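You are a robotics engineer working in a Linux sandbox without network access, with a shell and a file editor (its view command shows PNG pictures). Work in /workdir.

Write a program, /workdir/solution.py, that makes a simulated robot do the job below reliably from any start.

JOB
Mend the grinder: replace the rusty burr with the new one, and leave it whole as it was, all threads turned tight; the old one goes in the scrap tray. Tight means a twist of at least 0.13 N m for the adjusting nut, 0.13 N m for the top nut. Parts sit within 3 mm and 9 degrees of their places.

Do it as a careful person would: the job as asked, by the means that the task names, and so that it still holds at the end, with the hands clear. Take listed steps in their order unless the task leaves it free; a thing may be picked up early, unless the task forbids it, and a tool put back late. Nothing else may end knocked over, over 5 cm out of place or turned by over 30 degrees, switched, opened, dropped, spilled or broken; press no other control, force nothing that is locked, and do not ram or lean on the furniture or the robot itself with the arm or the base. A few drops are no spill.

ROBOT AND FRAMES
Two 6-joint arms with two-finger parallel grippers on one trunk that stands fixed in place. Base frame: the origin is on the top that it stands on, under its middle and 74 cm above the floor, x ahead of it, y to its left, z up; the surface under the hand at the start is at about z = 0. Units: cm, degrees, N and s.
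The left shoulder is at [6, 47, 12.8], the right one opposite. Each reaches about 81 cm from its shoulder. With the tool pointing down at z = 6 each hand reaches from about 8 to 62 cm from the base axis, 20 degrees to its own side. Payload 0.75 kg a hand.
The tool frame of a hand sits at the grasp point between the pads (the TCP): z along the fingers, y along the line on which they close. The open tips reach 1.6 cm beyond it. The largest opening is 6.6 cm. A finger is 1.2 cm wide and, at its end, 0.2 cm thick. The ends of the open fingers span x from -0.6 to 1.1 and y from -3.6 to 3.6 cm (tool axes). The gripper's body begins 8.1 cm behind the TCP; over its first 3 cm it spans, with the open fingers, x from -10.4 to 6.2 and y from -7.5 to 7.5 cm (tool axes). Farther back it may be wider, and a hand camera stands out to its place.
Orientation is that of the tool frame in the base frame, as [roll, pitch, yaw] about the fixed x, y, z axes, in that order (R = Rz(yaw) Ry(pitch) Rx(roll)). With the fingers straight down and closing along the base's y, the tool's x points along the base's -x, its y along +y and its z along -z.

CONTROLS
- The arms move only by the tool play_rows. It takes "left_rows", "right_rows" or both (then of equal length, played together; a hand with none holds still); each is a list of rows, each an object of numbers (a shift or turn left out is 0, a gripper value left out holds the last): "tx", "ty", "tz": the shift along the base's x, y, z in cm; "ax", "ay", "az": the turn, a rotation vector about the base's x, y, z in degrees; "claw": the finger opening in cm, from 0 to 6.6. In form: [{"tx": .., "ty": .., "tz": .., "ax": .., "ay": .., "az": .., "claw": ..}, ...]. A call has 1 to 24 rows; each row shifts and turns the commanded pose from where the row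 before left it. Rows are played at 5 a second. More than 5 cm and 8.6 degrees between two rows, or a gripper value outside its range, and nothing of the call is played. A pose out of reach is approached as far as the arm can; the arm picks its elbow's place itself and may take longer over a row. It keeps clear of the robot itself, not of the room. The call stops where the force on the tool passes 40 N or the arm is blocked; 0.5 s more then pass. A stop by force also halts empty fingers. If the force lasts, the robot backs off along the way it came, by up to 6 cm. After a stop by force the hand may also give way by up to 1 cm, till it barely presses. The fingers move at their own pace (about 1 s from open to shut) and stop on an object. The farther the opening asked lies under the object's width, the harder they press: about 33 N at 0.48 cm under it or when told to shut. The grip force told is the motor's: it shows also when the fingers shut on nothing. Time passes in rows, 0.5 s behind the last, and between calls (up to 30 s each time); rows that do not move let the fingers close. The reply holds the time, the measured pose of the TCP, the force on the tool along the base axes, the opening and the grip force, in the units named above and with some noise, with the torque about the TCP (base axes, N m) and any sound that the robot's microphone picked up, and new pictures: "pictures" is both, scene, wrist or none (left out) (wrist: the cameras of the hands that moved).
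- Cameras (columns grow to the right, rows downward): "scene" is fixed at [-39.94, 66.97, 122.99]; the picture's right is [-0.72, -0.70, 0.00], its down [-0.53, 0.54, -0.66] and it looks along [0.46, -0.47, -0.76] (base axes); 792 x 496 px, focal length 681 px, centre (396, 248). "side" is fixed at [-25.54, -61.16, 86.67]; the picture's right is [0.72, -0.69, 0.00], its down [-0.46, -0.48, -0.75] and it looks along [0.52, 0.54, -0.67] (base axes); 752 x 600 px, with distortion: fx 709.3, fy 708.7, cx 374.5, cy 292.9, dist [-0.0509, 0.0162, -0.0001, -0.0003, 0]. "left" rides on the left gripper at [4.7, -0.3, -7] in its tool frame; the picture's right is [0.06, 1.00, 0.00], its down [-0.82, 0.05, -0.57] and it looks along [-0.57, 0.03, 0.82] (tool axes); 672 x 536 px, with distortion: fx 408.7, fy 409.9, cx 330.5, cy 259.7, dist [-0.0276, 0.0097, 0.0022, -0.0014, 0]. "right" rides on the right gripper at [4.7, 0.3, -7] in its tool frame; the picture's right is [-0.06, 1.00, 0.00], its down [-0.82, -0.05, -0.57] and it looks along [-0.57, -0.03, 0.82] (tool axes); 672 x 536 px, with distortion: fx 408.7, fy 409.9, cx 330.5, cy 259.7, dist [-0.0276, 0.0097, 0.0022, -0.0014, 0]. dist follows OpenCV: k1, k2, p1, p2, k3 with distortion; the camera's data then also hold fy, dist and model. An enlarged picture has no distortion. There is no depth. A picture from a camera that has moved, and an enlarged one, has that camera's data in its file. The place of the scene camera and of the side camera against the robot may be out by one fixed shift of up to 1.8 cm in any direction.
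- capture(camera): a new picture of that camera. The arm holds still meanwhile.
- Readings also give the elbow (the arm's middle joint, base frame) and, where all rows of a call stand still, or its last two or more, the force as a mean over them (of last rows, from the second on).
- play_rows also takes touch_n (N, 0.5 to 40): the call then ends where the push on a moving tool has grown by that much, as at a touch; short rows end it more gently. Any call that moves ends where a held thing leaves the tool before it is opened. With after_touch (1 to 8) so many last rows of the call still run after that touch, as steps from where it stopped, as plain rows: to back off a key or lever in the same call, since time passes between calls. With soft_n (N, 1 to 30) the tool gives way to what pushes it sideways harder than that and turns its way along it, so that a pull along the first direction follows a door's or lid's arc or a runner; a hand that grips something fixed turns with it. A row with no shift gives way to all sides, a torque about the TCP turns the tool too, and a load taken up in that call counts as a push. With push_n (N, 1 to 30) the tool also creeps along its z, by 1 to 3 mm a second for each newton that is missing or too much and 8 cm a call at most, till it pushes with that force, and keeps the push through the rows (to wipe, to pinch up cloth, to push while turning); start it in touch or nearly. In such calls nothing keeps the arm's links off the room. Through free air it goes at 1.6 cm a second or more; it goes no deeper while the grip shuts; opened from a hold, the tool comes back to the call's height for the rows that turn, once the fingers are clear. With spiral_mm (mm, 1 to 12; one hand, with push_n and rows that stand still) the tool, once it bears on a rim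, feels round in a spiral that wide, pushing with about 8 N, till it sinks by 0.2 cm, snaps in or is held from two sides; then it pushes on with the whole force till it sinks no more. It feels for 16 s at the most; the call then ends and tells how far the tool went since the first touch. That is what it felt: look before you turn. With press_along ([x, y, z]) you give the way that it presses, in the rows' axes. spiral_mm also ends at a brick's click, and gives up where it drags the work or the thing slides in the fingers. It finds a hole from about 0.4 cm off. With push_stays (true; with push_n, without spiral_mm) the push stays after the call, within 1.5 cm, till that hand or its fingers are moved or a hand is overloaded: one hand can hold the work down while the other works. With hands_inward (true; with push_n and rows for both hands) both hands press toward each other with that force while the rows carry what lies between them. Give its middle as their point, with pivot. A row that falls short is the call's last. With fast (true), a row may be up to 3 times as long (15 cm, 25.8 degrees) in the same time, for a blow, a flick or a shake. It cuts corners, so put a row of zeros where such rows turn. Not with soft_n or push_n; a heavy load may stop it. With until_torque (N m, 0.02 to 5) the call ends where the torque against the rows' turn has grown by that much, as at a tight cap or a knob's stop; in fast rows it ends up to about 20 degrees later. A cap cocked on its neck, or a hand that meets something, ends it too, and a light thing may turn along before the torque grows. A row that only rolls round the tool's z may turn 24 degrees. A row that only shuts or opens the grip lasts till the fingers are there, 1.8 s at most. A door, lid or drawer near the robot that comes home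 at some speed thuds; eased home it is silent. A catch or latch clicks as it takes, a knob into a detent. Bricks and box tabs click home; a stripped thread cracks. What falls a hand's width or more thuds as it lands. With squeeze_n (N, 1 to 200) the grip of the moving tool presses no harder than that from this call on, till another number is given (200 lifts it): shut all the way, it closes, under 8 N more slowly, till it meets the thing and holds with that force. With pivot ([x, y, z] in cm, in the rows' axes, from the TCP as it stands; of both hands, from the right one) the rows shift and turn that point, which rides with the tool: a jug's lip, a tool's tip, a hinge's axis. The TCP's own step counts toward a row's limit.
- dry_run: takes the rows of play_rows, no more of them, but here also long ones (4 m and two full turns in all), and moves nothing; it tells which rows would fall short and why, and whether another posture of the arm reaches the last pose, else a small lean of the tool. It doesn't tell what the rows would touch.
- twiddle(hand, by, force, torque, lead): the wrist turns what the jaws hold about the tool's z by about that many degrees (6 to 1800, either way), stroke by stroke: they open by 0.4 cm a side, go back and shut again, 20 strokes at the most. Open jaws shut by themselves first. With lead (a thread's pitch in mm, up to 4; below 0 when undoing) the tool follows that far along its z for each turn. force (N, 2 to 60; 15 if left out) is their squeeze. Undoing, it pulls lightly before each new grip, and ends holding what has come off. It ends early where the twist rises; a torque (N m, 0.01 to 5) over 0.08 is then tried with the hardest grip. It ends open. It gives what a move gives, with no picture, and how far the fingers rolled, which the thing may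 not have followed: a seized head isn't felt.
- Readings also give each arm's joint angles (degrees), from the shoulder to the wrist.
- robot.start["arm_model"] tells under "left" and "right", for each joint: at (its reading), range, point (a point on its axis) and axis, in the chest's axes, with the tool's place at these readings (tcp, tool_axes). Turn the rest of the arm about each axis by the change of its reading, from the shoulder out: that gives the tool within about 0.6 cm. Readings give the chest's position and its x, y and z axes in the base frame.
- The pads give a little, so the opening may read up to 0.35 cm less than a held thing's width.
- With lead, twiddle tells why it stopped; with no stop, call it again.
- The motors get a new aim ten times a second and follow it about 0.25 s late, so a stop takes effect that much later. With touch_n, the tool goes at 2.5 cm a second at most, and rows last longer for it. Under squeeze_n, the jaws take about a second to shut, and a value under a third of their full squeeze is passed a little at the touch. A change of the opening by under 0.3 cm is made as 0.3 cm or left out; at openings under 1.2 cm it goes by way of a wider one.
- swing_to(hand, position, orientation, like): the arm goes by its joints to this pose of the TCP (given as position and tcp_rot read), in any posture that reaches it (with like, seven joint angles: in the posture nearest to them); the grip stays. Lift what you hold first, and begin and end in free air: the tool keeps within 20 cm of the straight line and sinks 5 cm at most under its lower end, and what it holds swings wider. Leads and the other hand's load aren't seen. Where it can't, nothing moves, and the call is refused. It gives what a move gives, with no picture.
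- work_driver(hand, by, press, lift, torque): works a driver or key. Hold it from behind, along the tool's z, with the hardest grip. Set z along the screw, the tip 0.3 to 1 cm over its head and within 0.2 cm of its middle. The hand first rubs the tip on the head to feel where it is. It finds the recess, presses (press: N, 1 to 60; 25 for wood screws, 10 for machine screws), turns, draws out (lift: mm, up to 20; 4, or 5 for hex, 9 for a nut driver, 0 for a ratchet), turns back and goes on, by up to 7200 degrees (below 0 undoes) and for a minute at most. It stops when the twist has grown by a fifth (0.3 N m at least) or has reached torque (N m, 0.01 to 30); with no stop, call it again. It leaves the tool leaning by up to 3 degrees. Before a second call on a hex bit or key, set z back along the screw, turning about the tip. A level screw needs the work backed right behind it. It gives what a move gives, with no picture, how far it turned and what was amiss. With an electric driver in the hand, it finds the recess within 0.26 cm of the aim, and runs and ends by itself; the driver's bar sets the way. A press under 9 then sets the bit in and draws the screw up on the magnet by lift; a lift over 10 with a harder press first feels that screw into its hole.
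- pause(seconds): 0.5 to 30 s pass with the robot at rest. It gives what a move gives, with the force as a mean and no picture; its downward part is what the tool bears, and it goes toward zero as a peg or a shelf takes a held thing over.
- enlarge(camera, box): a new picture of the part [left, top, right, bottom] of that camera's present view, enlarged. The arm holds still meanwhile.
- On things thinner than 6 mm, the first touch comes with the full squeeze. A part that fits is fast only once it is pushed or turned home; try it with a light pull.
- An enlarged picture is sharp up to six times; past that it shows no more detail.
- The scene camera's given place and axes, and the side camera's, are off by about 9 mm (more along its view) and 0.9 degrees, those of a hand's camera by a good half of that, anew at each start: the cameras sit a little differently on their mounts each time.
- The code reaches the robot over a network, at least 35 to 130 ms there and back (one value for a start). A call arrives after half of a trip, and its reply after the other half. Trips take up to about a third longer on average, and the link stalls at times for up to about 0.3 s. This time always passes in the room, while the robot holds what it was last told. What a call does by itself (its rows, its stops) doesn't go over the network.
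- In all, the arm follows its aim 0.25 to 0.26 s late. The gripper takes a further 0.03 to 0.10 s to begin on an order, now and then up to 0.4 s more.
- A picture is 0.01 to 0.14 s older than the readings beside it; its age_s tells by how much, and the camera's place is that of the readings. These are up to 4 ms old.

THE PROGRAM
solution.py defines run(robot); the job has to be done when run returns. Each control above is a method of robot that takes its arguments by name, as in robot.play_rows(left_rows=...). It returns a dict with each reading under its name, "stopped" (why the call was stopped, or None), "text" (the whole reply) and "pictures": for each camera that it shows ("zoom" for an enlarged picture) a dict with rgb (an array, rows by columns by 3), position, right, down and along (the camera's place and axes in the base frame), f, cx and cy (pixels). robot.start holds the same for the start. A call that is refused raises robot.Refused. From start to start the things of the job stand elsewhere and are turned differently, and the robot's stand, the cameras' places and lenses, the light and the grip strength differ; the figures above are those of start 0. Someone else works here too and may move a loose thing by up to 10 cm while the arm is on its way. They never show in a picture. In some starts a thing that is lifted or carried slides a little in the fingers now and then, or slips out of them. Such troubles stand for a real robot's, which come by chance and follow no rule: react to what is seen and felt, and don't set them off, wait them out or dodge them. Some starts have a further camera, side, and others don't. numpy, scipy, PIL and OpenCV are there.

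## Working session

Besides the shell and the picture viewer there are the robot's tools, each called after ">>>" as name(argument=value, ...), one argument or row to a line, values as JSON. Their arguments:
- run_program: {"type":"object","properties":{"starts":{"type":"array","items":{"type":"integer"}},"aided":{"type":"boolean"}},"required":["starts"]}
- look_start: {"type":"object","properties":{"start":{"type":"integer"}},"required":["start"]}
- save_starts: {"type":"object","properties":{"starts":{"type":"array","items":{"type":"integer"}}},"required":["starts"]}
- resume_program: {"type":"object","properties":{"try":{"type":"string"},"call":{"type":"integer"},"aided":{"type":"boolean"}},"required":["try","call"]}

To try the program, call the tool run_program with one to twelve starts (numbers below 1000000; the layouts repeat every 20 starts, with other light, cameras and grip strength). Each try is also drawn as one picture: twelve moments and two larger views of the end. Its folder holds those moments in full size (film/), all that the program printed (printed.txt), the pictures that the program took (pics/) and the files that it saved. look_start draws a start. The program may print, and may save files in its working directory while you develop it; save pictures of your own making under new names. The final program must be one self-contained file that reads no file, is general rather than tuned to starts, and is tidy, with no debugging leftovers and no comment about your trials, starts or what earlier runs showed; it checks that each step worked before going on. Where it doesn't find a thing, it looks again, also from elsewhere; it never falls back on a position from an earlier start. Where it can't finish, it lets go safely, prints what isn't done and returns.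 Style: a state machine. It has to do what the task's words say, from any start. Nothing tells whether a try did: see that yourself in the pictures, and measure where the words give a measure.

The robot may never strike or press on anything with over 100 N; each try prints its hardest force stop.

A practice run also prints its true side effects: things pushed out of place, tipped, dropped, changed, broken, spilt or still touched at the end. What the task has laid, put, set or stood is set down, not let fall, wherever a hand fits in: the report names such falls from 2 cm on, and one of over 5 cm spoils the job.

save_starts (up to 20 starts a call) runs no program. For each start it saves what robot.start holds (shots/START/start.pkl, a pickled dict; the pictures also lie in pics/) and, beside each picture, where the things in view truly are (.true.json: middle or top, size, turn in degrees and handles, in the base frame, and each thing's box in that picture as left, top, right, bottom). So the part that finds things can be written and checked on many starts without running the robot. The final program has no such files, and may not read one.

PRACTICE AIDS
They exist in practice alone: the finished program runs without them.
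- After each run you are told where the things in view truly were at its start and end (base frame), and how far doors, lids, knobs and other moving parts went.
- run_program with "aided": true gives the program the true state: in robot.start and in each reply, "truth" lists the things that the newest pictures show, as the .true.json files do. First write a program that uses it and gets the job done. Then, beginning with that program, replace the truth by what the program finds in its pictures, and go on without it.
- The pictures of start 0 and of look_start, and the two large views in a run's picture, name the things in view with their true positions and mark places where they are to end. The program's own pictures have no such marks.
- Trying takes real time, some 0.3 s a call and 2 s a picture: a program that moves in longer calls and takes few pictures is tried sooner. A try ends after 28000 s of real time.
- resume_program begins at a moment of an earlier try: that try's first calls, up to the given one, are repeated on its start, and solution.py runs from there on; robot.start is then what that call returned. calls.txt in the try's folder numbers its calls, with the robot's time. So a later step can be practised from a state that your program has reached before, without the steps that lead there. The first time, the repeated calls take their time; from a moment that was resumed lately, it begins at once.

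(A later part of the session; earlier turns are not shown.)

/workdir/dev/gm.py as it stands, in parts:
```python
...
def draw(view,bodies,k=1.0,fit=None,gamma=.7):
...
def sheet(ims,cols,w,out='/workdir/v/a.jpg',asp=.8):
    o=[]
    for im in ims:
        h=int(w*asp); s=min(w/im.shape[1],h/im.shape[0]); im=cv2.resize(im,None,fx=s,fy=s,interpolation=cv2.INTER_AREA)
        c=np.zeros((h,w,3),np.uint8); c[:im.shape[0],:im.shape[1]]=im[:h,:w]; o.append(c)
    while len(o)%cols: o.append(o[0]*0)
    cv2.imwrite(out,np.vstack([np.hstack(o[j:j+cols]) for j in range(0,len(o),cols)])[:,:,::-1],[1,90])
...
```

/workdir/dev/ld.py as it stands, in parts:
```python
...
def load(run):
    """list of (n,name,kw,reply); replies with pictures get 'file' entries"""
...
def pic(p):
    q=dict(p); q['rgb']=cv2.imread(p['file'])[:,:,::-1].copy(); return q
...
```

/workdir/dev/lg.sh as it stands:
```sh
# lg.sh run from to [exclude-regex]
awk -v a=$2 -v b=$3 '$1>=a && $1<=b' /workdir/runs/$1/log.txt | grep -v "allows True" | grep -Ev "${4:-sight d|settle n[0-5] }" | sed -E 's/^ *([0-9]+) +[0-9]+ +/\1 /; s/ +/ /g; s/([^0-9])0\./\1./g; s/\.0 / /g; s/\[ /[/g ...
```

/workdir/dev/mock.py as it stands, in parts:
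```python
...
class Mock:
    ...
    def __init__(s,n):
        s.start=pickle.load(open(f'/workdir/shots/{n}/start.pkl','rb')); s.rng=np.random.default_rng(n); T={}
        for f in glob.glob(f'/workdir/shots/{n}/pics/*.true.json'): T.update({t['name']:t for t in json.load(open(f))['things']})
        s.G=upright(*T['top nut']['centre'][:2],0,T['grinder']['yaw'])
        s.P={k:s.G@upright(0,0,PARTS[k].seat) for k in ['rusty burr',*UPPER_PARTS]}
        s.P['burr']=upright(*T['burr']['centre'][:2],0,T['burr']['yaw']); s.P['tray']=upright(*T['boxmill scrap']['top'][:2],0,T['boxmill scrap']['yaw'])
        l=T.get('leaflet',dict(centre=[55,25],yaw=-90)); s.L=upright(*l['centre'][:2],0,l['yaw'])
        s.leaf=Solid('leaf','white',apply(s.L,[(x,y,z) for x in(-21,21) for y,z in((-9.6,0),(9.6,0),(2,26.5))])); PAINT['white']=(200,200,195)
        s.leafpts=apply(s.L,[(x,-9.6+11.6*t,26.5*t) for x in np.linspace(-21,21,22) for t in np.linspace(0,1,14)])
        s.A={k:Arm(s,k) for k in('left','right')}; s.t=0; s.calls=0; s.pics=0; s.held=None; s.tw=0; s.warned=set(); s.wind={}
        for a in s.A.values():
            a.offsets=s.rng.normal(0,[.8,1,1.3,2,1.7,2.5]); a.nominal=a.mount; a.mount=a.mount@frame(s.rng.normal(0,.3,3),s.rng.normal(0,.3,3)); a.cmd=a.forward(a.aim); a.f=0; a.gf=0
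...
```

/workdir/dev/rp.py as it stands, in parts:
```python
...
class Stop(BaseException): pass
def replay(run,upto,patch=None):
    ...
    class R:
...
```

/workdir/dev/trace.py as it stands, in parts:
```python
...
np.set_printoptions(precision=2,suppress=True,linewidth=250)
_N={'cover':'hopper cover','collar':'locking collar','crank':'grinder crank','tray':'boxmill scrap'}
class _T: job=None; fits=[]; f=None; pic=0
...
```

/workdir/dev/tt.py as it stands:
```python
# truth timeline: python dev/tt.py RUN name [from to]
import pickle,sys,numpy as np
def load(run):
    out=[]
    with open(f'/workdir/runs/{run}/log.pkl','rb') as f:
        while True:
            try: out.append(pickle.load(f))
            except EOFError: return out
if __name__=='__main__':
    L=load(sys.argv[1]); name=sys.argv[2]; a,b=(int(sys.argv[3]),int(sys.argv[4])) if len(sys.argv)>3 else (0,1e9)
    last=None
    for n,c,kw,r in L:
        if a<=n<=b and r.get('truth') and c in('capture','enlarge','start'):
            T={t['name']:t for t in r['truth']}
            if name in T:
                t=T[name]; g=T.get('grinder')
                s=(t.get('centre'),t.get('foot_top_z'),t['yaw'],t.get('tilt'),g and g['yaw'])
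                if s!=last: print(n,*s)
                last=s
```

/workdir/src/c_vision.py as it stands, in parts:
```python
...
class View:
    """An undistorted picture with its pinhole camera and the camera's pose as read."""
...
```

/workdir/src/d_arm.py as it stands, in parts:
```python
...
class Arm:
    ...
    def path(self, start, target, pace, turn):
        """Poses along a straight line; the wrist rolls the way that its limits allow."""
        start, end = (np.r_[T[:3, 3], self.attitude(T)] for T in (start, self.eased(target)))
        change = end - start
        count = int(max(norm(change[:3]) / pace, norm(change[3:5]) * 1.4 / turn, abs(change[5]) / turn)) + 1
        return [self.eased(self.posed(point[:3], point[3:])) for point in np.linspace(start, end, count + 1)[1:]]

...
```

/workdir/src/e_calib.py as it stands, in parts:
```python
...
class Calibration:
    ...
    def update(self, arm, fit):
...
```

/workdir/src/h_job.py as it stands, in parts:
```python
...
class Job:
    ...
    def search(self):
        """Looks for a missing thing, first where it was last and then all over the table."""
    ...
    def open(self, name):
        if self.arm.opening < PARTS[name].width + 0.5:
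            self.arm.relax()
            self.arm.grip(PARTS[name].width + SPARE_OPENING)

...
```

```bash
cd /workdir && cat src/c_vision.py; ls runs/023_start8/pics | head -5; ls runs/023_start8/pics | wc -l; cat dev/gm.py; cat dev/rp.py
```

```text
# ---------------------------------------------------------------- outline tracking

def log_colour(rgb):
    """Brightness and two hue channels; shading and colour cast only add to them."""
    r, g, b = np.moveaxis(np.log(np.asarray(rgb, np.float32) + 10), -1, 0)
    return np.stack([(r + g + b) / 4, 1.6 * (r - g), 1.1 * (g - b)], -1)


class View:
    """An undistorted picture with its pinhole camera and the camera's pose as read."""

    def __init__(self, picture):
        rgb = np.ascontiguousarray(picture['rgb'])
        self.size = np.array(rgb.shape[1::-1])
        self.f = picture['f']
        self.centre = np.array([picture['cx'], picture['cy']]) - 0.5
        if 'dist' in picture:
            ideal = np.array([[self.f, 0, self.centre[0]], [0, self.f, self.centre[1]], [0, 0, 1]])
            real = ideal.copy()
            real[1, 1] = picture['fy']
            maps = cv2.initUndistortRectifyMap(real, np.array(picture['dist'], float), None, ideal,
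                                               rgb.shape[1::-1], cv2.CV_32FC1)
            rgb = cv2.remap(rgb, *maps, cv2.INTER_CUBIC, borderMode=cv2.BORDER_REPLICATE)
        self.rgb = rgb.astype(np.float32)
        u, _, v = np.linalg.svd(np.c_[picture['right'], picture['down'], picture['along']])
        self.read = np.eye(4)
        self.read[:3, :3] = u @ v
        self.read[:3, 3] = picture['position']
        self.levels = {}

    def project(self, points):
        """Pixels of points given in the camera's frame."""
        return self.f * points[..., :2] / np.maximum(points[..., 2:], 0.3) + self.centre

    def inside(self, pixels, margin=0):
        return np.all((pixels >= margin) & (pixels <= self.size - 1 - margin), -1)

    def sample(self, pixels):
        p = pixels.astype(np.float32)
        return cv2.remap(self.rgb, p[..., 0], p[..., 1], cv2.INTER_LINEAR, borderMode=cv2.BORDER_REPLICATE)

    def on_level(self, camera, pixels, z):
        """Where the rays through the pixels meet the level z, for that camera pose."""
        p = np.asarray(pixels, float)
        rays = np.concatenate([(p - self.centre) / self.f, np.ones_like(p[..., :1])], -1) @ camera[:3, :3].T
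        return camera[:3, 3] + rays * (z - camera[2, 3]) / np.minimum(rays[..., 2:], -1e-3)

    def reduced(self, scale):
        """The colours at that scale, and how much of an edge there is across each of eight directions."""
        if scale not in self.levels:
            small = cv2.resize(self.rgb, None, fx=scale, fy=scale, interpolation=cv2.INTER_AREA)
            colour = cv2.GaussianBlur(log_colour(small).astype(np.float32), (0, 0), 0.9)
            down, right = np.gradient(colour, axis=(0, 1))
            total = np.hypot(norm(down, axis=2), norm(right, axis=2)) + 1e-6
            slopes = [norm(c * right + s * down, axis=2) for c, s in map(heading, np.arange(8) * 22.5)]
            edges = [cv2.dilate(d / (d + 0.02) * (d / total) ** 6, np.ones((2, 2))) for d in slopes]
            self.levels = {scale: (colour, np.array(edges, np.float32))}
        return self.levels[scale]


class Outline:
    """Points on the visible outlines of bodies, each given as (solids, pose in the camera), back to front."""

    def __init__(self, view, bodies, traced=None, spacing=5.0):
        solids = [(b, s) for b, (model, _) in enumerate(bodies) for s in model]
        layers = np.zeros(view.size[::-1], np.uint8)
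        samples = []
        for k, (b, solid) in enumerate(solids):
            seen = apply(bodies[b][1], solid.points)
            pixels = view.project(seen)
            hull = cv2.convexHull(pixels.astype(np.float32), returnPoints=False)[:, 0]
            cv2.fillConvexPoly(layers, np.round(pixels[hull] * 8).astype(np.int32), k + 1, shift=3)
            if not solid.weight or (traced is not None and b not in traced):
                continue
            after = np.roll(hull, -1)
            along = pixels[after] - pixels[hull]
            length = norm(along, axis=1) + 1e-9
            ends = np.cumsum(length)
            arc = np.arange(spacing / 2, ends[-1], spacing)
            e = np.searchsorted(ends, arc)
            i, j, t = hull[e], after[e], 1 - (ends[e] - arc) / length[e]
            at = pixels[i] + t[:, None] * along[e]
            t = t * seen[i, 2] / (t * seen[i, 2] + (1 - t) * seen[j, 2])
            points = solid.points[i] + t[:, None] * (solid.points[j] - solid.points[i])
            normal = np.c_[along[e, 1], -along[e, 0]] / length[e, None]
            samples.append(np.c_[np.full(len(e), k), points, at, normal, i, j, t][view.inside(at, 5)])
        rows = np.concatenate(samples) if samples else np.zeros((0, 11))
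        own, at, normal = rows[:, 0].astype(int) + 1, rows[:, 4:6], rows[:, 6:8]

        def layer(offset):
            p = np.clip(np.round(at + offset * normal).astype(int), 0, view.size - 1)
            return layers[p[:, 1], p[:, 0]]

        paints = log_colour([PAINT['table']] + [PAINT[s.paint] for _, s in solids])
        step = paints[layer(2.5)] - paints[own]
        crease = np.array([False] + [s.crease for _, s in solids])[own]
        keep = (layer(-1.5) <= own) & (layer(-3.5) <= own) & (layer(2.5) < own) & (layer(4) < own)
        keep &= crease | (norm(step, axis=1) > 0.05)
        own, rows = own[keep] - 1, rows[keep]
        self.view, self.layers, self.solids, self.rows = view, layers, solids, rows
        self.points, self.pixels, self.normal, self.step = rows[:, 1:4], rows[:, 4:6], rows[:, 6:8], step[keep]
        self.body = np.array([b for b, _ in solids])[own]
        self.weight = np.array([s.weight for _, s in solids], float)[own]
        self.paint = np.array([s.paint for _, s in solids])[own]

    def search(self, reach):
        """Offset along its normal of the likeliest colour edge for each point, and the edge's quality (0 to 1)."""
        count = len(self.pixels)
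        if not count:
            return np.zeros(0), np.zeros(0)
        offsets = np.arange(-reach - 3, reach + 3.01, 0.5)
        line = self.pixels[:, None] + offsets[None, :, None] * self.normal[:, None]
        tangent = self.normal[:, None, ::-1] * [1, -1]
        profile = np.mean([self.view.sample(line + s * tangent) for s in (-2, -1, 0, 1, 2)], 0)
        slope = gaussian_filter1d(profile, 1.8, axis=1, order=1) * 2
        change = gaussian_filter1d(log_colour(profile), 1.8, axis=1, order=1) * 2
        strength = norm(change, axis=2)
        size = norm(self.step, axis=1)
        agree = np.einsum('nkc,nc->nk', change, self.step) / (strength * size[:, None] + 1e-6)
        trust = np.clip(size / 0.7, 0, 1)[:, None]
        strength *= 1 - trust + trust * np.clip(0.25 + agree, 0, 1)
        strength *= self.view.inside(line, 1)
        score = np.sqrt(strength) * np.exp(-0.5 * (offsets / (1.2 * reach)) ** 2)
        peak = np.zeros(score.shape, bool)
        peak[:, 6:-6] = (strength[:, 6:-6] >= strength[:, 5:-7]) & (strength[:, 6:-6] > strength[:, 7:-5])
        best = np.clip(np.argmax(score * peak, 1), 6, len(offsets) - 7)
        n = np.arange(count)
        quality = np.clip((strength[n, best] - 0.012) / 0.04, 0, 1) * peak[n, best]
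        window = best[:, None] + np.arange(-4, 5)
        ridge = np.einsum('nkc,nc->nk', slope[n[:, None], window], slope[n, best])
        top = 1 + np.argmax(ridge[:, 1:-1], 1)
        a, b, c = (ridge[n, top + d] for d in (-1, 0, 1))
        fine = np.clip(0.5 * (a - c) / np.minimum(a - 2 * b + c, -1e-6), -1, 1)
        return offsets[best + top - 4] + 0.5 * fine, quality


class Fit:
    """A body's pose in the camera, fitted to edges about a guess with that covariance in the body's axes."""

    def __init__(self, view, solids, guess, covariance, reach, behind=(), before=()):
        prior = inv(covariance)
        self.view, self.pose, self.support = view, guess, 0.0
        self.outline, self.hit = None, np.zeros(0, bool)
        self.information = np.zeros((6, 6))
        state = np.zeros(6)
        reaches = [reach]
        while reaches[-1] > 3:
            reaches.append(max(3, reaches[-1] * 0.6))
        for reach in reaches + [2.5]:
            outline = Outline(view, [*behind, (solids, self.pose), *before], traced=[len(behind)])
            if len(outline.pixels) < 8:
                return
            offset, quality = outline.search(reach)
            target = outline.pixels + offset[:, None] * outline.normal

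            def misfit(x):
                seen = view.project(apply(guess @ frame(x[:3], x[3:]), outline.points))
                return np.sum((seen - target) * outline.normal, 1)

            slopes = jacobian(misfit, state)
            noise = max(1.5, reach / 2)
            for scale in np.array([0.6, 0.4, 0.3, 0.25, 0.2]) * reach:
                miss = misfit(state)
                weight = outline.weight * quality / (1 + (miss / scale) ** 2) / noise ** 2
                information = slopes.T @ (weight[:, None] * slopes)
                state = state - np.linalg.solve(information + prior, slopes.T @ (weight * miss) + prior @ state)
            self.pose = guess @ frame(state[:3], state[3:])
        self.outline, self.information = outline, information
        self.hit = (np.abs(misfit(state)) < 1.0 + view.f / 1000) & (quality > 0.2)
        self.support = float(np.average(self.hit, weights=outline.weight))


def likeness(colour, paint):
    """From 0 for the table's colour to 1 for the paint's."""
    away, off = (norm((colour - log_colour(PAINT[name])) * (0.5, 1, 1), axis=-1) for name in ('table', paint))
    return away / (away + off + 0.05)


def sweep(view, camera, solids, centre, reach, yaws, before=()):
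    """The likeliest upright poses for the solids within reach of the centre, best first, from a grid search."""
    to_camera, size = inv(camera), radius_of(solids)
    middle = (0, 0, np.mean([solid.points[:, 2].mean() for solid in solids]))
    covered = Outline(view, before, traced=[]).layers > 0 if before else np.zeros(view.size[::-1], bool)
    tile = reach / (2 * int(reach / (0.4 * abs(camera[2, 3] - centre[2] - middle[2])) + 0.5) + 1)
    tiles = []
    for anchor in lattice(centre[:2], reach - tile, 2 * tile):
        seen = apply(to_camera, np.r_[anchor, centre[2]] + middle)
        if 3 < seen[2] < 65 and view.inside(view.project(seen), -10):
            tiles.append((2.0 ** -max(0, int(np.log2(size / 30 * view.f / seen[2]))), seen[2], anchor))
    found = []
    for scale, depth, anchor in sorted(tiles, key=lambda t: t[0]):
        colour, edges = view.reduced(scale)
        step = 2 * depth / (view.f * scale)
        shifts = lattice((0, 0), tile, step)
        for yaw in yaws:
            pose = upright(*anchor, centre[2], yaw)
            outline = Outline(view, [(solids, to_camera @ pose)], spacing=3 / scale)
            if len(outline.pixels) < 12:
                continue
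            pixels = view.project(apply(to_camera @ pose, outline.points) + (shifts @ to_camera[:3, :2].T)[:, None])
            column, row = np.moveaxis(np.clip(pixels, 0, view.size - 1).astype(int), -1, 0)
            weight = outline.weight * (view.inside(pixels) & ~covered[row, column])
            limit = np.array(colour.shape[1::-1]) - 1
            on, within = (np.clip((pixels + 0.5) * scale - d * outline.normal, 0, limit).astype(int) for d in (0, 2))
            direction = np.round(np.degrees(np.arctan2(*outline.normal.T[::-1])) / 22.5).astype(int) % 8
            score = edges[direction, on[..., 1], on[..., 0]]
            for paint in np.unique(outline.paint):
                own = outline.paint == paint
                score[:, own] += likeness(colour[within[:, own, 1], within[:, own, 0]], paint)
            score = (score * weight).sum(1) / np.maximum(weight.sum(1), 0.6 * outline.weight.sum())
            found.append((score.max(), shifted(pose, (*shifts[score.argmax()], 0))))
    poses = []
    for _, pose in sorted(found, key=lambda f: -f[0]):
        if all(norm(apply(pose, (size, 0, 0)) - apply(other, (size, 0, 0))) > size / 3 for other in poses):
            poses.append(pose)
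    return poses


def red_patches(view, camera, level):
    """The area and the middle of each red patch, taken to lie on that level."""
    colour = log_colour(cv2.GaussianBlur(view.rgb, (0, 0), 1.5))
    mask = (colour[..., 1] / 1.6 - colour[..., 2] / 1.1 > 0.3).astype(np.uint8)
    count, labels = cv2.connectedComponents(cv2.morphologyEx(mask, cv2.MORPH_OPEN, np.ones((3, 3))))
    patches = []
    for label in range(1, count):
        hull = cv2.convexHull(np.argwhere(labels == label)[:, ::-1].astype(np.float32))[:, 0]
        patch = cv2.moments(view.on_level(camera, hull, level)[:, :2].astype(np.float32))
        patches += [(patch['m00'], np.array([patch['m10'], patch['m01']]) / patch['m00'])] if patch['m00'] > 1 else []
    return patches


def best(fits, least=8):
    """The best supported of the fits that rest on enough outline points, or None."""
    return max((fit for fit in fits if len(fit.hit) >= least), key=lambda fit: fit.support, default=None)


def sound(fit, support):
    return fit is not None and fit.support >= support


000_left.json
000_left.png
000_right.json
000_right.png
000_scene.json
420
import sys; sys.path.insert(0,'/workdir/dev')
from ld import *
for f in ('a_geom','b_model','c_vision'): exec(open(f'/workdir/src/{f}.py').read())
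def draw(view,bodies,k=1.0,fit=None,gamma=.7):
    im=cv2.resize((255*(view.rgb.clip(0,255)/255)**gamma).astype(np.uint8),None,fx=k,fy=k,interpolation=cv2.INTER_CUBIC)
    if bodies:
        o=Outline(view,bodies)
        for p in o.pixels: cv2.circle(im,tuple(np.round(((p+.5)*k-.5)*8).astype(int).tolist()),6,(0,255,255),-1,cv2.LINE_AA,3)
    for f in ([] if fit is None else fit if isinstance(fit,list) else [fit]):
      if f.outline is not None:
        for p,h in zip(f.outline.pixels,f.hit): cv2.circle(im,tuple(np.round(((p+.5)*k-.5)*8).astype(int).tolist()),7,(0,255,0) if h else (255,0,255),-1,cv2.LINE_AA,3)
    return im
def sheet(ims,cols,w,out='/workdir/v/a.jpg',asp=.8):
    o=[]
    for im in ims:
        h=int(w*asp); s=min(w/im.shape[1],h/im.shape[0]); im=cv2.resize(im,None,fx=s,fy=s,interpolation=cv2.INTER_AREA)
        c=np.zeros((h,w,3),np.uint8); c[:im.shape[0],:im.shape[1]]=im[:h,:w]; o.append(c)
    while len(o)%cols: o.append(o[0]*0)
    cv2.imwrite(out,np.vstack([np.hstack(o[j:j+cols]) for j in range(0,len(o),cols)])[:,:,::-1],[1,90])
G0=dict(bw=6.8,bz0=.25,bz1=.7,xw=5.75,tw=6.5,tz0=6.4,tz1=6.8,hr=5.0,hz=9.7,cr=5.0,cz1=10.6,c2r=3.9,c2z=11.8,ar=2.06,nr=1.23,nz=18.7,kx=8.4,ky=0,kr=1.2,kz0=18.6,kz1=19.4,hub=1.25)
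def gmodel(g):
    g=type('G',(),g)
    return [Solid('foot','wood',block((g.bw,g.bz0),(g.bw,g.bz1),corner=.25)),
            Solid('box','wood',block((g.xw,.9),(g.xw,6.2)),0),
            Solid('plate','wood',block((g.tw,g.tz0),(g.tw,g.tz1),corner=.25)),
            Solid('hopper','iron',lathe((2.8,7.2),(g.hr,g.hz),(g.hr,10.3))),
            Solid('cover','red',lathe((g.cr,10.3),(g.cr,g.cz1),(g.c2r,g.c2z),(1.3,12.7))),
            Solid('hub','red',lathe((g.hub,12.6),(g.hub,14)),0),
            Solid('adj','brass',lathe((g.ar,14),(g.ar,15.1))),
            Solid('collar','blue',lathe((1.4,15.1),(1.4,16))),
            Solid('crankhub','iron',lathe((1.3,16),(1.3,17.4))),
            Solid('top','brass',lathe((g.nr,17.4),(g.nr,g.nz),(.9,19.15),(.4,19.38))),
            Solid('knob','wood',lathe((.6,16.8),(g.kr,g.kz0),(g.kr,g.kz1),(.7,19.85),at=(g.kx,g.ky)))]
if __name__=='__main__':
    ims=[]
    for run,ns in(('004_start5',(51,52)),('004_start3',(53,54))):
        L=load('/workdir/runs/'+run); T={t['name']:t for t in L[0][3]['truth']}; c=T['top nut']
        W=upright(*c['centre'][:2],0,c['yaw'])
        for n in ns:
            v=View(pic(L[n][3]['pictures']['zoom'])); m=gmodel(G0)
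            P=inv(v.read)@W
            red=(v.rgb[...,0]>2.2*v.rgb[...,1])&(v.rgb[...,0]>90); nn,lab,st,cen=cv2.connectedComponentsWithStats(red.astype(np.uint8)); 
            if n in(51,53):
                u=cen[1+st[1:,4].argmax()]; q=apply(P,[0,0,11.2]); d=(u-v.project(q))*q[2]/v.f; P=frame((*d,0))@P
                f=Fit(v,m,P,[1,1,1,.5,.5,1],25); P0=f.pose
            else: f=Fit(v,m,P0,[.1,.1,.1,.1,.1,.1],6)
            print(f.support,twist_of(inv(P)@f.pose)); ims.append(draw(v,None,1,f))
    sheet(ims,2,792,asp=.7)
"""offline replay of a traced run: ns,job = replay(run, upto, hooks)"""
import os; os.environ["OMP_NUM_THREADS"]=os.environ["OPENBLAS_NUM_THREADS"]="1"
import sys,os,io,contextlib; sys.path.insert(0,'/workdir/dev')
from ld import *
class Stop(BaseException): pass
def replay(run,upto,patch=None):
    L=load('/workdir/runs/'+run); src=open(f'/workdir/runs/{run}/solution.py').read(); ns={}
    exec(src[:src.index('import pickle as _pk')],ns)
    def full(r): return {**r,'pictures':{c:pic(p) for c,p in r['pictures'].items() if 'file' in p}}
    class R:
        class Refused(Exception): pass
        n=0; start=full(L[0][3]); log=L
        def __getattr__(s,name):
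            def f(**k):
                if s.n>=upto or s.n+1>=len(L): raise Stop
                s.n+=1; assert L[s.n][1]==name,(s.n,name,L[s.n][1]); return full(L[s.n][3])
            return f
    job=ns['Job'](R())
    if patch: patch(ns,job)
    with contextlib.suppress(Stop): job.run()
    return ns,job
```

```bash
cd /workdir && cat dev/ld.py; bash dev/lg.sh 023_start14 1045 1062 "sight d|settle n|creep|gauge"; bash dev/lg.sh 023_start0 1036 1051 "sight d|settle n|creep|gauge"; bash dev/lg.sh 023_start7 150 171 "sight d|settle n|gauge";  bash dev/lg.sh 023_start7 1195 1209 "sight d|settle n|creep|gauge"; cat > dev/pv.py <<'E'
# python dev/pv.py cols w run:n ...
import sys; sys.path.insert(0,'/workdir/dev')
from gm import *
ims=[];C={}
for a in sys.argv[3:]:
    run,n=a.split(':'); L=C.setdefault(run,None) or load('/workdir/runs/'+run); C[run]=L
    p=list(L[int(n)][3]['pictures'].values())[0]; ims.append(draw(View(pic(p)),None))
sheet(ims,int(sys.argv[1]),int(sys.argv[2]))
E
python dev/pv.py 3 520 023_start8:1198 023_start8:1377 023_start14:1061 023_start0:1050 023_start7:170 023_start7:1208
```

```text
import pickle,glob,json,os,cv2,numpy as np
from scipy.spatial.transform import Rotation as Rot
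np.set_printoptions(precision=3,suppress=True,linewidth=170)
def load(run):
    """list of (n,name,kw,reply); replies with pictures get 'file' entries"""
    L=[]
    with open(f'{run}/log.pkl','rb') as f:
        while True:
            try: L.append(pickle.load(f))
            except EOFError: break
    files=sorted(glob.glob(f'{run}/pics/*.png'),key=lambda f:int(os.path.basename(f).split('_')[0]))
    by={}
    for f in files: by.setdefault(os.path.basename(f)[:-4].split('_')[1],[]).append(f)
    for c,fs in by.items():
        rs=[r['pictures'][c] for n,name,kw,r in L if c in r['pictures']]
        for p,f in zip(rs[::-1],fs[::-1]): p['file']=f
    last={}
    for n,name,kw,r in L:
        if 'left_position' in r: last=r
        r['state']=last
    return L
def pic(p):
    q=dict(p); q['rgb']=cv2.imread(p['file'])[:,:,::-1].copy(); return q
def toolT(r,side):
    T=np.eye(4); T[:3,:3]=Rot.from_euler('xyz',r[side+'_tcp_rot'],degrees=True).as_matrix(); T[:3,3]=r[side+'_position']; return T
def camT(p):
    T=np.eye(4); U,_,V=np.linalg.svd(np.c_[p['right'],p['down'],p['along']]); T[:3,:3]=U@V; T[:3,3]=p['position']; return T
1055 -- fit_on left grinder [22.06 15.5 -53.49] T[[21.8, 15.0] z y-54 t0] 
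1055 == pick_up crank
1061 spot crank r2 False [4.09 13.93 .07] y-44 t d[-. . . .] T[[7.1, 10.6] z y-44 t0] .51/190
1061 spot crank r12 False [4.09 13.93 .07] y-44 t d[-. . . .] T[[7.1, 10.6] z y-44 t0] .51/190
1061 -- pick_up left Trouble('the crank is not where it was') grinder [22.06 15.5 -53.49] T[[21.8, 15.0] z y-54 t0] 
1061 == recover collar
1037 -- fit_on left grinder [16.94 7.86 273.92] T[[16.2, 7.9] z y-89 t0] 
1037 == pick_up top nut
1043 spot top nut r2 [1.88 15.93 -.35] y-134 t d[.02 -.13 -.14 -.25] T[[1.4, 15.9] z y-145 t0] .79/53
1050 spot top nut r2 False [1.88 15.93 -.35] y-134 t d[. -. . -.] T[[1.4, 15.9] z y-145 t0] .64/78
1050 spot top nut r12 False [1.88 15.93 -.35] y-134 t d[. -. . -.] T[[1.4, 15.9] z y-145 t0] .64/78
1050 -- pick_up left Trouble('the top nut is not where it was') grinder [16.94 7.86 273.92] T[[16.2, 7.9] z y-89 t0] 
1050 == recover crank
150 creep to 19.77 [.09 .17 .11] Fz -4 -3 Fxy [-1.2 6.4] 
151 rise .03 T[[16.4, 1.1] z y-131 t0] T[[16.6, .9] z19.8 y-132 t0] .91/294
152 hold d[.05 .04 .08 7.31 -1.37 .17] on [.05 -.05 19.85] y0 t7.4 T[[16.6, .9] z19.8 y-132 t0] .75/51 .85/52
152 -- lift_off left grinder [17.04 .85 229.53] T[[16.4, 1.1] z y-131 t0] 
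152 == park top nut
157 hold d[. . -.03 -.25 .85 -.04] on [-16.19 -7.9 4.77] y40 t.8 T[[21.3, 18.3] z4.6 y-93 t7] .76/51
164 creep False to .13 [.15 1.33 .54] Fz 1 1 0 1 -0 10 Fxy [-1. 1.] 
169 creep to 3.03 [.09 .42 .27] Fz -3 -3 -3 Fxy [.4 -.5] 
170 spot top nut r2 False [22.11 17.89 .13] y-90 t d[. . . .] T[[21.8, 17.9] z y-90 t0] .34/65
170 spot top nut r12 False [22.11 17.89 .13] y-90 t d[. . . .] T[[21.8, 17.9] z y-90 t0] .47/15
170 -- park left Trouble('the top nut is not where it was') grinder [17.04 .85 229.53] T[[16.4, 1.1] z y-131 t0] 
170 == recover crank
1196 -- fit_on left grinder [16.28 1.38 220.65] T[[15.7, 1.5] z y-142 t0] 
1196 == pick_up top nut
1202 spot top nut r2 [22.01 17.97 -.18] y-91 t d[.01 -.03 -.26 -.3] T[[21.8, 17.9] z y-90 t0] .80/51
1208 spot top nut r2 False [22.01 17.97 -.18] y-91 t d[. -. . .] T[[17.7, 23.4] z y-98 t0] .16/79
1208 spot top nut r12 False [22.01 17.97 -.18] y-91 t d[. -. . .] T[[17.7, 23.4] z y-98 t0] .20/79
1208 -- pick_up left Trouble('the top nut is not where it was') grinder [16.28 1.38 220.65] T[[15.7, 1.5] z y-142 t0] 
1208 == recover crank
```

View /workdir/v/a.jpg

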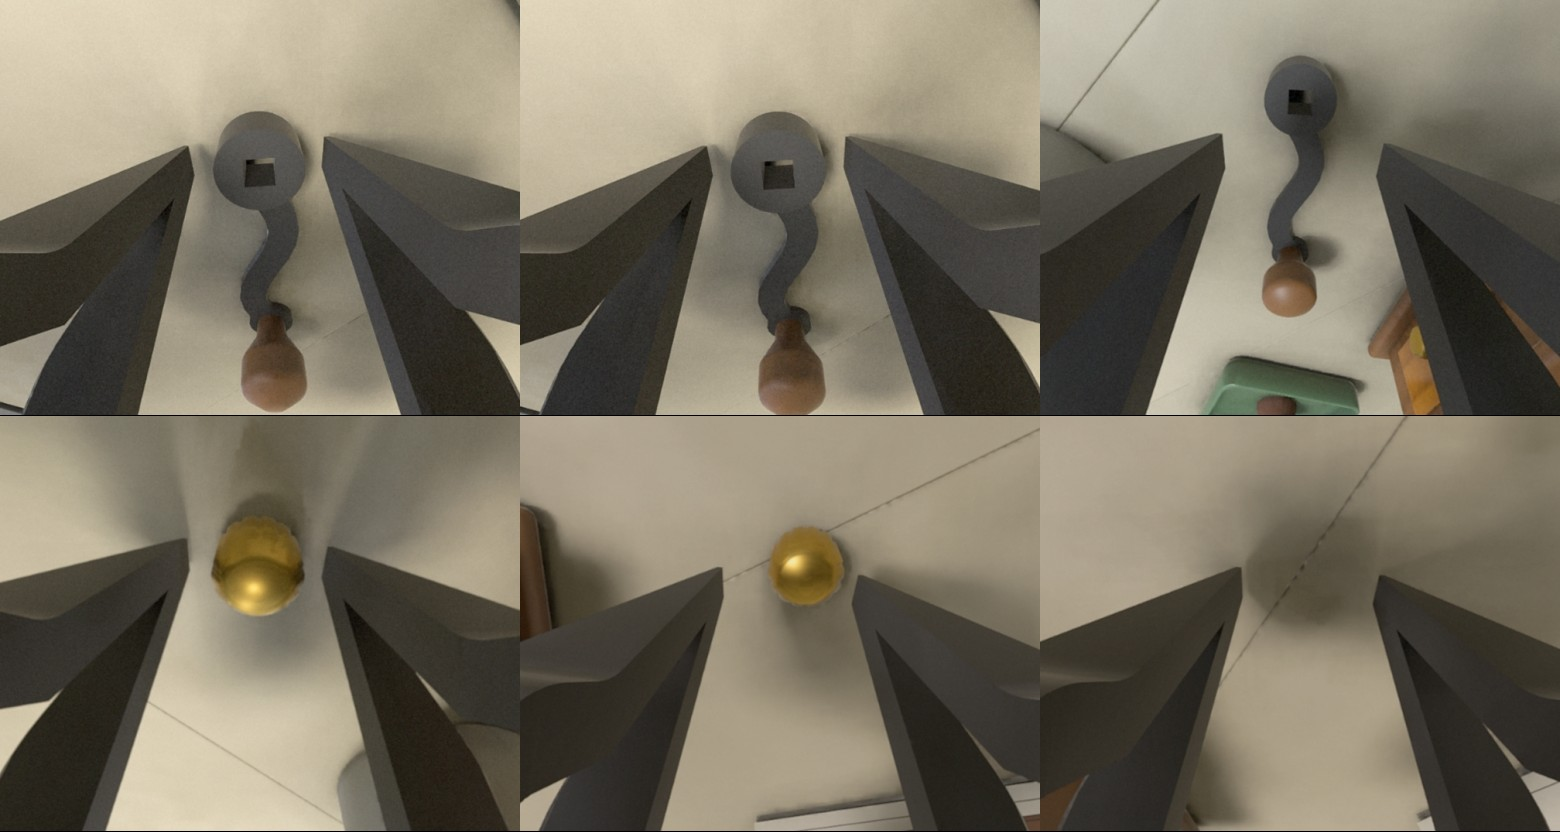

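```bash
cd /workdir && cat > dev/harv.py <<'E'
# python dev/harv.py RUN : replays and saves every spot / measure_hold / gauge case
import sys,pickle; sys.path.insert(0,'/workdir/dev')
from rp import *
run=sys.argv[1]; cases=[]
def patch(ns,job):
    S=ns['Scene']; R=job.robot
    def truth(name):
        N={'cover':'hopper cover','collar':'locking collar','crank':'grinder crank','tray':'boxmill scrap'}
        for t in R.log[R.n][3].get('truth') or []:
            if t['name']==N.get(name,name): return t
    f=S.spot
    def spot(s,name,shot,reach,sup):
        c=dict(kind='spot',run=run,n=R.n,name=name,camera=shot.camera,front=[([tuple(x) for x in a],b) for a,b in shot.front],last=s.lying[name],reach=reach,truth=truth(name),side=shot.arm.side,grinder=s.grinder,stack=dict(s.stack))
        c['ok']=f(s,name,shot,reach,sup); c['pose']=s.lying[name]; cases.append(c); return c['ok']
    S.spot=spot
    g=S.measure_hold
    def mh(s,arm,closely=False):
        c=dict(kind='hold',run=run,n=R.n+1,name=s.held,mount=arm.mount,hold=arm.hold,opening=arm.opening,closely=closely,tool=arm.pose,side=arm.side)
        g(s,arm,closely); c.update(after=arm.hold,truth=truth(s.held)); cases.append(c)
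    S.measure_hold=mh
try: replay(run,10**6,patch)
except AssertionError as e: print('diverged',e)
pickle.dump(cases,open(f'/workdir/v/cases_{run}.pkl','wb')); print(run,len(cases))
E
(for s in 7 8 13 4; do python dev/harv.py 023_start$s; done > v/h1.txt 2>&1 &) ; (for s in 0 14 9 1; do python dev/harv.py 023_start$s; done > v/h2.txt 2>&1 &) ; 
python - <<'E'
import re,glob,collections,numpy as np
D=collections.defaultdict(list)
for f in sorted(glob.glob('/workdir/runs/023_*/log.txt')):
    held=None
    for l in open(f):
        m=re.search(r'== (\w+) (.*)',l)
        if m: held=m.group(2).strip()
        m=re.search(r'spot (.*) r2 (\w+).* ([\d.]+)/\d+\s*$',l)
        if m: D['spot '+m.group(1)].append(float(m.group(3)))
        m=re.search(r'hold(!?) .* t([\d.]+) T\[.* t(\d+)\] .*?([\d.]+)/\d+\s*$',l)
        if m: D['hold '+held].append(float(m.group(4))); D['tilt '+held].append((float(m.group(2)),float(m.group(3))))
        m=re.search(r'gauge (.*) (True|False) .* ([\d.]+)/\d+\s*$',l)
        if m: D['gauge '+m.group(1)].append(float(m.group(3)))
for k in sorted(D):
    v=np.array(D[k])
    if k.startswith('tilt'):
        d=np.abs(v[:,0]-v[:,1]); print(k,len(v),'err pct50/90/max',np.percentile(d,[50,90,100]).round(1),'true max',v[:,1].max())
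    else: print(k,len(v),np.sort(v)[:5],np.median(v))
E
```

```text
gauge adjusting nut 181 [0.66 0.67 0.68 0.68 0.69] 0.76
gauge burr 9 [0.85 0.86 0.87 0.88 0.9 ] 0.9
gauge collar 21 [0.88 0.94 0.95 0.95 0.96] 0.97
gauge cover 17 [0.87 0.9  0.91 0.91 0.91] 0.94
gauge crank 23 [0.74 0.75 0.76 0.77 0.79] 0.89
gauge rusty burr 8 [0.68 0.72 0.73 0.73 0.81] 0.77
gauge top nut 177 [0.7  0.71 0.71 0.71 0.71] 0.8
hold adjusting nut 42 [0.52 0.59 0.69 0.7  0.71] 0.77
hold burr 25 [0.53 0.54 0.6  0.65 0.67] 0.79
hold collar 47 [0.72 0.75 0.75 0.76 0.77] 0.91
hold cover 40 [0.92 0.94 0.94 0.94 0.95] 0.97
hold crank 44 [0.73 0.73 0.73 0.74 0.77] 0.895
hold rusty burr 26 [0.93 0.95 0.96 0.96 0.96] 0.985
hold top nut 39 [0.7  0.72 0.75 0.75 0.75] 0.79
spot adjusting nut 26 [0.68 0.71 0.73 0.76 0.76] 0.8049999999999999
spot burr 17 [0.86 0.87 0.91 0.92 0.92] 0.93
spot collar 26 [0.07 0.88 0.94 0.96 0.97] 0.99
spot cover 26 [0.94 0.94 0.94 0.94 0.96] 0.97
spot crank 36 [0.2  0.48 0.51 0.56 0.57] 0.89
spot rusty burr 31 [0.94 0.95 0.96 0.96 0.96] 0.99
spot top nut 29 [0.16 0.34 0.64 0.69 0.72] 0.8
spot tray 16 [0.72 0.73 0.76 0.77 0.79] 0.865
tilt adjusting nut 42 err pct50/90/max [  0.4   0.7 178.9] true max 180.0
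tilt burr 25 err pct50/90/max [0.4 0.7 1. ] true max 2.0
tilt collar 47 err pct50/90/max [0.5 0.8 1.2] true max 2.0
tilt cover 40 err pct50/90/max [0.3 0.5 0.6] true max 2.0
tilt crank 44 err pct50/90/max [0.3 0.6 0.9] true max 7.0
tilt rusty burr 26 err pct50/90/max [0.4 0.6 0.7] true max 2.0
tilt top nut 39 err pct50/90/max [1.  4.3 9.9] true max 10.0
```

```bash
cd /workdir && grep -l "t180" runs/023_*/log.txt; bash dev/lg.sh 023_start9 690 790 "sight d|settle n"; python dev/tt.py 023_start9 "adjusting nut" 700 1400 | (head -4; echo ...; tail -3)
```

```text
runs/023_start14/log.txt
690 gauge burr 8.24 T[[19.1, 16.4] z8.2 y46 t0] .90/115
690 -- fit_on left grinder [19.18 16.17 225.78] T[[18.9, 16.6] z y-134 t0] 
690 == pick_up cover
696 spot cover r2 [16.03 -4.04 .15] y-180 t d[.09 -.02 .05 .04] T[[16.0, -3.8] z y179 t0] .97/218
702 creep to 4.05 [.08 .4 .35] Fz 2 -0 2 Fxy [-.1 .] 
703 spot cover r2 [16. -4.04 .14] y-179 t d[.03 . -.01 .35] T[[16.0, -3.8] z y179 t0] .98/235
712 close w3.06 g28 F[-.6 -3.7 .] roll -28 
713 -- pick_up left Trouble('the left arm did not get through (stopped in row 4 (left hand): the held thing left the tool; the commanded pose is now the measured one)') grinde
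713 == recover cover
732 creep to 21.50 [.06 1.39 1.77] Fz -1 -2 -2 -3 -2 -3 -2 -3 -1 -3 -2 -2 -3 -4 3 -2 2 Fxy [1.9 -8.2] 
732 -- recover left grinder [19.18 16.17 225.78] T[[18.9, 16.6] z y-134 t0] 
732 == take_stock burr
737 gauge burr 8.25 T[[19.1, 16.4] z8.2 y46 t0] .87/46
737 -- take_stock left grinder [19.31 16.22 225.56] T[[18.9, 16.6] z y-134 t0] 
737 == search burr
743 spot cover r36 [16.34 -4.2 -.2] y-177 t d[-.36 .3 -.2 2.58] T[[16.2, -3.8] z y-178 t0] .98/97
743 -- search right grinder [19.31 16.22 225.56] T[[18.9, 16.6] z y-134 t0] 
743 == pick_up cover
749 spot cover r2 [16.34 -3.98 .07] y-176 t d[-.02 -.21 .27 .45] T[[16.2, -3.8] z y-178 t0] .98/217
754 creep to 4.01 [.07 .44 .42] Fz -0 1 -0 Fxy [-.6 4.6] 
755 spot cover r2 [16.32 -4. .03] y-176 t d[.02 .02 -.04 .12] T[[16.2, -3.8] z y-178 t0] .98/236
764 close w3.06 g28 F[.3 2.6 .3] roll -26 
766 hold d[.01 -.01 -.01 .04 .07 -.08] on [16.38 11.92 2.76] y-42 t.4 T[[16.2, -3.7] z2.8 y-178 t0] 1.00/213
766 -- pick_up left grinder [19.31 16.22 225.56] T[[18.9, 16.6] z y-134 t0] 
766 == fit_on cover
771 hold d[.01 -.01 .01 -.02 -.05 -.17] on [-8.18 .29 21.28] y-0 t.4 T[[25.1, 22.1] z21.3 y-136 t0] .98/213
777 hold! d[-.01 -.01 .03 -.05 .04 -.06] on [-. -.03 19.11] y0 t.2 T[[19.1, 16.4] z19.1 y-135 t0] .98/212 .98/302
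703 [7.8, 24.1, 0.6] [0.0, 1.1] 70.0 0 -134.0
829 [7.8, 24.1, 3.6] [3.0, 4.1] 71.0 0 -134.0
833 [19.0, 16.2, 21.4] [20.8, 22.1] -179.0 2 -134.0
837 [19.3, 16.3, 19.5] [19.0, 20.1] -179.0 1 -134.0
...
```

```bash
cd /workdir && bash dev/lg.sh 023_start14 700 830 "sight d|settle n"; python dev/tt.py 023_start14 "adjusting nut" 700 1500 | (head -6; echo ...;) ; python dev/tt.py 023_start14 "adjusting nut" 900 1500 | tail -3; cat v/h1.txt v/h2.txt
```

```text
704 spot adj r2 [26.22 33.81 -.07] y1 t d[.02 .04 -.03 .79] T[[26.0, 33.6] z y-9 t0] .90/133
709 creep to 1.01 [.2 .03 .29] Fz 2 2 1 1 Fxy [-.2 .2] 
710 spot adj r2 [26.22 33.77 -.04] y2 t d[-. -.04 .03 .42] T[[26.0, 33.6] z y-9 t0] .77/212
717 close w4.06 g27 F[.4 -.2 -.1] roll -0 
719 hold d[-.03 .01 -.04 .14 .28 -1.14] on [-12.54 14.08 3.1] y55 t.3 T[[25.9, 33.6] z3.2 y-9 t0] .77/187
719 -- pick_up left grinder [22.08 15.39 -53.95] T[[21.7, 15.0] z y-53 t0] 
719 == fit_on adj
721 -- fit_on left Trouble('the left arm did not get through (stopped in row 8 (left hand): the held thing left the tool; the commanded pose is now the measured one)') grinder
721 == recover adj
724 creep to 22.63 [.17 .27 .6] Fz -3 Fxy [-2.2 1.1] 
724 -- recover left grinder [22.08 15.39 -53.95] T[[21.7, 15.0] z y-53 t0] 
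724 == take_stock cover
729 gauge cover 10.27 T[[22.0, 15.1] z10.3 y-53 t0] .87/144
729 -- take_stock left grinder [22.14 15.39 -53.59] T[[21.7, 15.0] z y-53 t0] 
729 == search cover
733 spot adj r36 False [26.21 33.68 .] y0 t d[. . . .] T[[28.5, 34.8] z y-106 t180] .77/36
736 spot adj r36 [28.89 35.04 -.02] y0 t d[2.68 1.35 -.02 .14] T[[28.5, 34.8] z y-106 t180] .95/43
736 -- search left grinder [22.14 15.39 -53.59] T[[21.7, 15.0] z y-53 t0] 
736 == pick_up adj
741 spot adj r2 [28.88 34.96 -.07] y-1 t d[-.01 -.09 -.05 -1.6] T[[28.5, 34.8] z y-106 t180] .84/137
746 creep to .99 [.1 .04 .47] Fz 2 1 2 1 Fxy [.8 -1.6] 
747 spot adj r2 [28.85 34.94 -.02] y-3 t d[-.03 -.02 .05 -1.6] T[[28.5, 34.8] z y-106 t180] .68/210
755 close w4.15 g27 F[2.7 -1.5 .3] roll -54 
757 hold d[.1 .05 -.1 -.99 .18 .07] on [-11.81 17.03 2.56] y51 t1.1 T[[28.5, 34.9] z2.7 y-105 t180] .71/185 .76/184
757 -- pick_up left grinder [22.14 15.39 -53.59] T[[21.7, 15.0] z y-53 t0] 
757 == fit_on adj
763 hold d[.01 -.02 -.03 -.72 -.19 -.25] on [-3.74 -7.43 21.08] y60 t.6 T[[13.8, 13.7] z21.1 y-96 t179] .69/185 .69/185
771 hold! d[.07 -.14 -.09 3.92 1.08 1.78] on [.18 -.08 18.91] y62 t4 T[[21.9, 15.1] z19 y-95 t178] .68/187 .72/184 .59/429
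784 creep False to 17.21 [.41 2.71 .98] Fz 1 1 1 0 1 1 6 Fxy [-.7 2.] 
786 creep to 17.90 [.15 .11 .4] Fz -4 -3 Fxy [.5 .3] 
789 hold! d[-.09 .19 .15 -2.53 -.33 -.39] on [-.07 -.04 18.06] y60 t2.8 T[[21.9, 15.2] z18 y-97 t178] .70/185 .72/184 .52/421
815 creep False to 14.99 [.1 .49 .55] Fz 2 -1 0 4 2 1 2 2 3 3 4 9 Fxy [-2.5 4.2] 
818 gauge adj 15.04 T[[21.9, 15.2] z15.1 y-95 t180] .66/197 .66/196
818 -- fit_on left grinder [22.11 15.41 -53.5] T[[21.7, 15.0] z y-53 t0] 
818 == screw_on adj
821 gauge adj 15.04 T[[21.9, 15.2] z15.1 y-95 t180] .69/198 .69/198
704 [26.0, 33.6, 0.6] [0.0, 1.1] -9.0 0 -53.0
719 [25.9, 33.6, 3.7] [3.2, 4.3] -9.0 0 -53.0
728 [28.5, 34.8, 0.6] [0.0, 1.1] -106.0 180 -53.0
757 [28.5, 34.9, 3.2] [2.7, 3.8] -105.0 180 -53.0
762 [13.8, 13.6, 21.7] [21.1, 22.3] -96.0 179 -53.0
763 [13.8, 13.7, 21.7] [21.1, 22.3] -96.0 179 -53.0
...
960 [22.0, 15.2, 14.6] [14.0, 15.1] -101.0 180 -54.0
1314 [22.0, 15.1, 14.6] [14.0, 15.1] -101.0 180 -54.0
1475 [22.0, 15.1, 14.6] [14.0, 15.1] -102.0 180 -54.0
```

```bash
cd /workdir && bash dev/lg.sh 023_start7 800 870 "sight d|settle n[0-9] " | cut -c1-150; python - <<'E'
import sys; sys.path.insert(0,'/workdir/dev')
from tt import load
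for run,ns in (('023_start7',(863,928)),('023_start1',(818,))):
    L=load(run)
    for n in ns:
        for k in (n-1,n):
            r=L[k][3]; print(run,k,r['left_wrist_force'],r['left_moment'],r['left_opening'],r['left_position'],r['left_joint angles'][-1])
        print(L[n][3]['text'][:200])
E
cat v/h1.txt v/h2.txt
```

```text
803 close w4.16 g24 F[-.2 .3 2.5] roll 0 
805 hold d[.07 -.05 . .05 -.05 -.28] on [-12.41 -17.99 2.9] y-4 t.3 T[[11.5, 22.2] z2.9 y-138 t0] .80/168
805 -- pick_up left grinder [16.8 .8 227.91] T[[16.2, 1.1] z y-132 t0] 
805 == fit_on adj
810 hold d[-. -. .01 -.07 .09 -.37] on [.5 .24 20.44] y-0 t.7 T[[16.2, .4] z20.3 y-133 t1] .77/167
816 hold! d[-. -.01 .02 .05 -.02 -.45] on [.07 -.08 19.12] y-0 t.2 T[[16.3, 1.0] z19.1 y-133 t0] .80/167 .70/431
836 creep False to 15.06 [.07 .56 .12] Fz 1 1 -0 -0 1 1 0 -1 0 2 1 1 1 1 8 Fxy [.5 -.6] 
839 gauge adj 15.08 T[[16.4, .9] z15.1 y-133 t0] .76/170
839 -- fit_on left grinder [16.74 .99 227.93] T[[16.2, 1.1] z y-132 t0] 
839 == screw_on adj
842 gauge adj 15.08 T[[16.4, .9] z15.1 y-133 t0] .75/169
856 gauge adj 15.07 T[[16.4, .9] z15.1 y-133 t0] .79/161
862 close w4.11 g25 F[-.2 1.9 .2] roll 160 
863 -- screw_on left Trouble('the left arm did not get through (stopped in row 4 (left hand): the torque grew by the amount asked; the commanded pose 
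863 == recover adj
023_start7 862 [-0.2, 1.9, 0.2] [-0.03, 0.01, 0.04] 4.11 [16.79, 1.07, 16.58] 160.0
023_start7 863 [-0.7, 2.0, 4.5] [-0.17, -0.06, -0.01] 4.11 [16.85, 1.06, 16.56] 125.3
time: 912.7
left_position: [16.85, 1.06, 16.56]
left_tcp_rot: [-178.7, 2.1, -132.6]
left_wrist_force: [-0.7, 2.0, 4.5]
left_moment: [-0.17, -0.06, -0.01]
left_opening: 4.11
left_grip_force: 24.5
left_
023_start7 927 [-0.6, 3.9, 2.1] [-0.08, 0.02, -0.01] 4.11 [16.79, 1.07, 16.22] 159.5
023_start7 928 [-0.5, 2.0, -1.6] [-0.13, -0.05, -0.05] 4.11 [16.84, 1.03, 16.22] 107.9
time: 980.3
left_position: [16.84, 1.03, 16.22]
left_tcp_rot: [-179.3, 2.6, -150.0]
left_wrist_force: [-0.5, 2.0, -1.6]
left_moment: [-0.13, -0.05, -0.05]
left_opening: 4.11
left_grip_force: 24.9
left
023_start1 817 [-4.0, 4.6, 0.2] [-0.11, -0.19, 0.02] 4.0 [29.19, 10.83, 17.08] 160.1
023_start1 818 [1.8, -2.4, 2.7] [0.16, -0.08, -0.04] 4.0 [29.19, 10.78, 16.99] -43.6
time: 862.2
left_position: [29.19, 10.78, 16.99]
left_tcp_rot: [-177.6, 4.1, 82.0]
left_wrist_force: [1.8, -2.4, 2.7]
left_moment: [0.16, -0.08, -0.04]
left_opening: 4.0
left_grip_force: 32.1
left_joi
```

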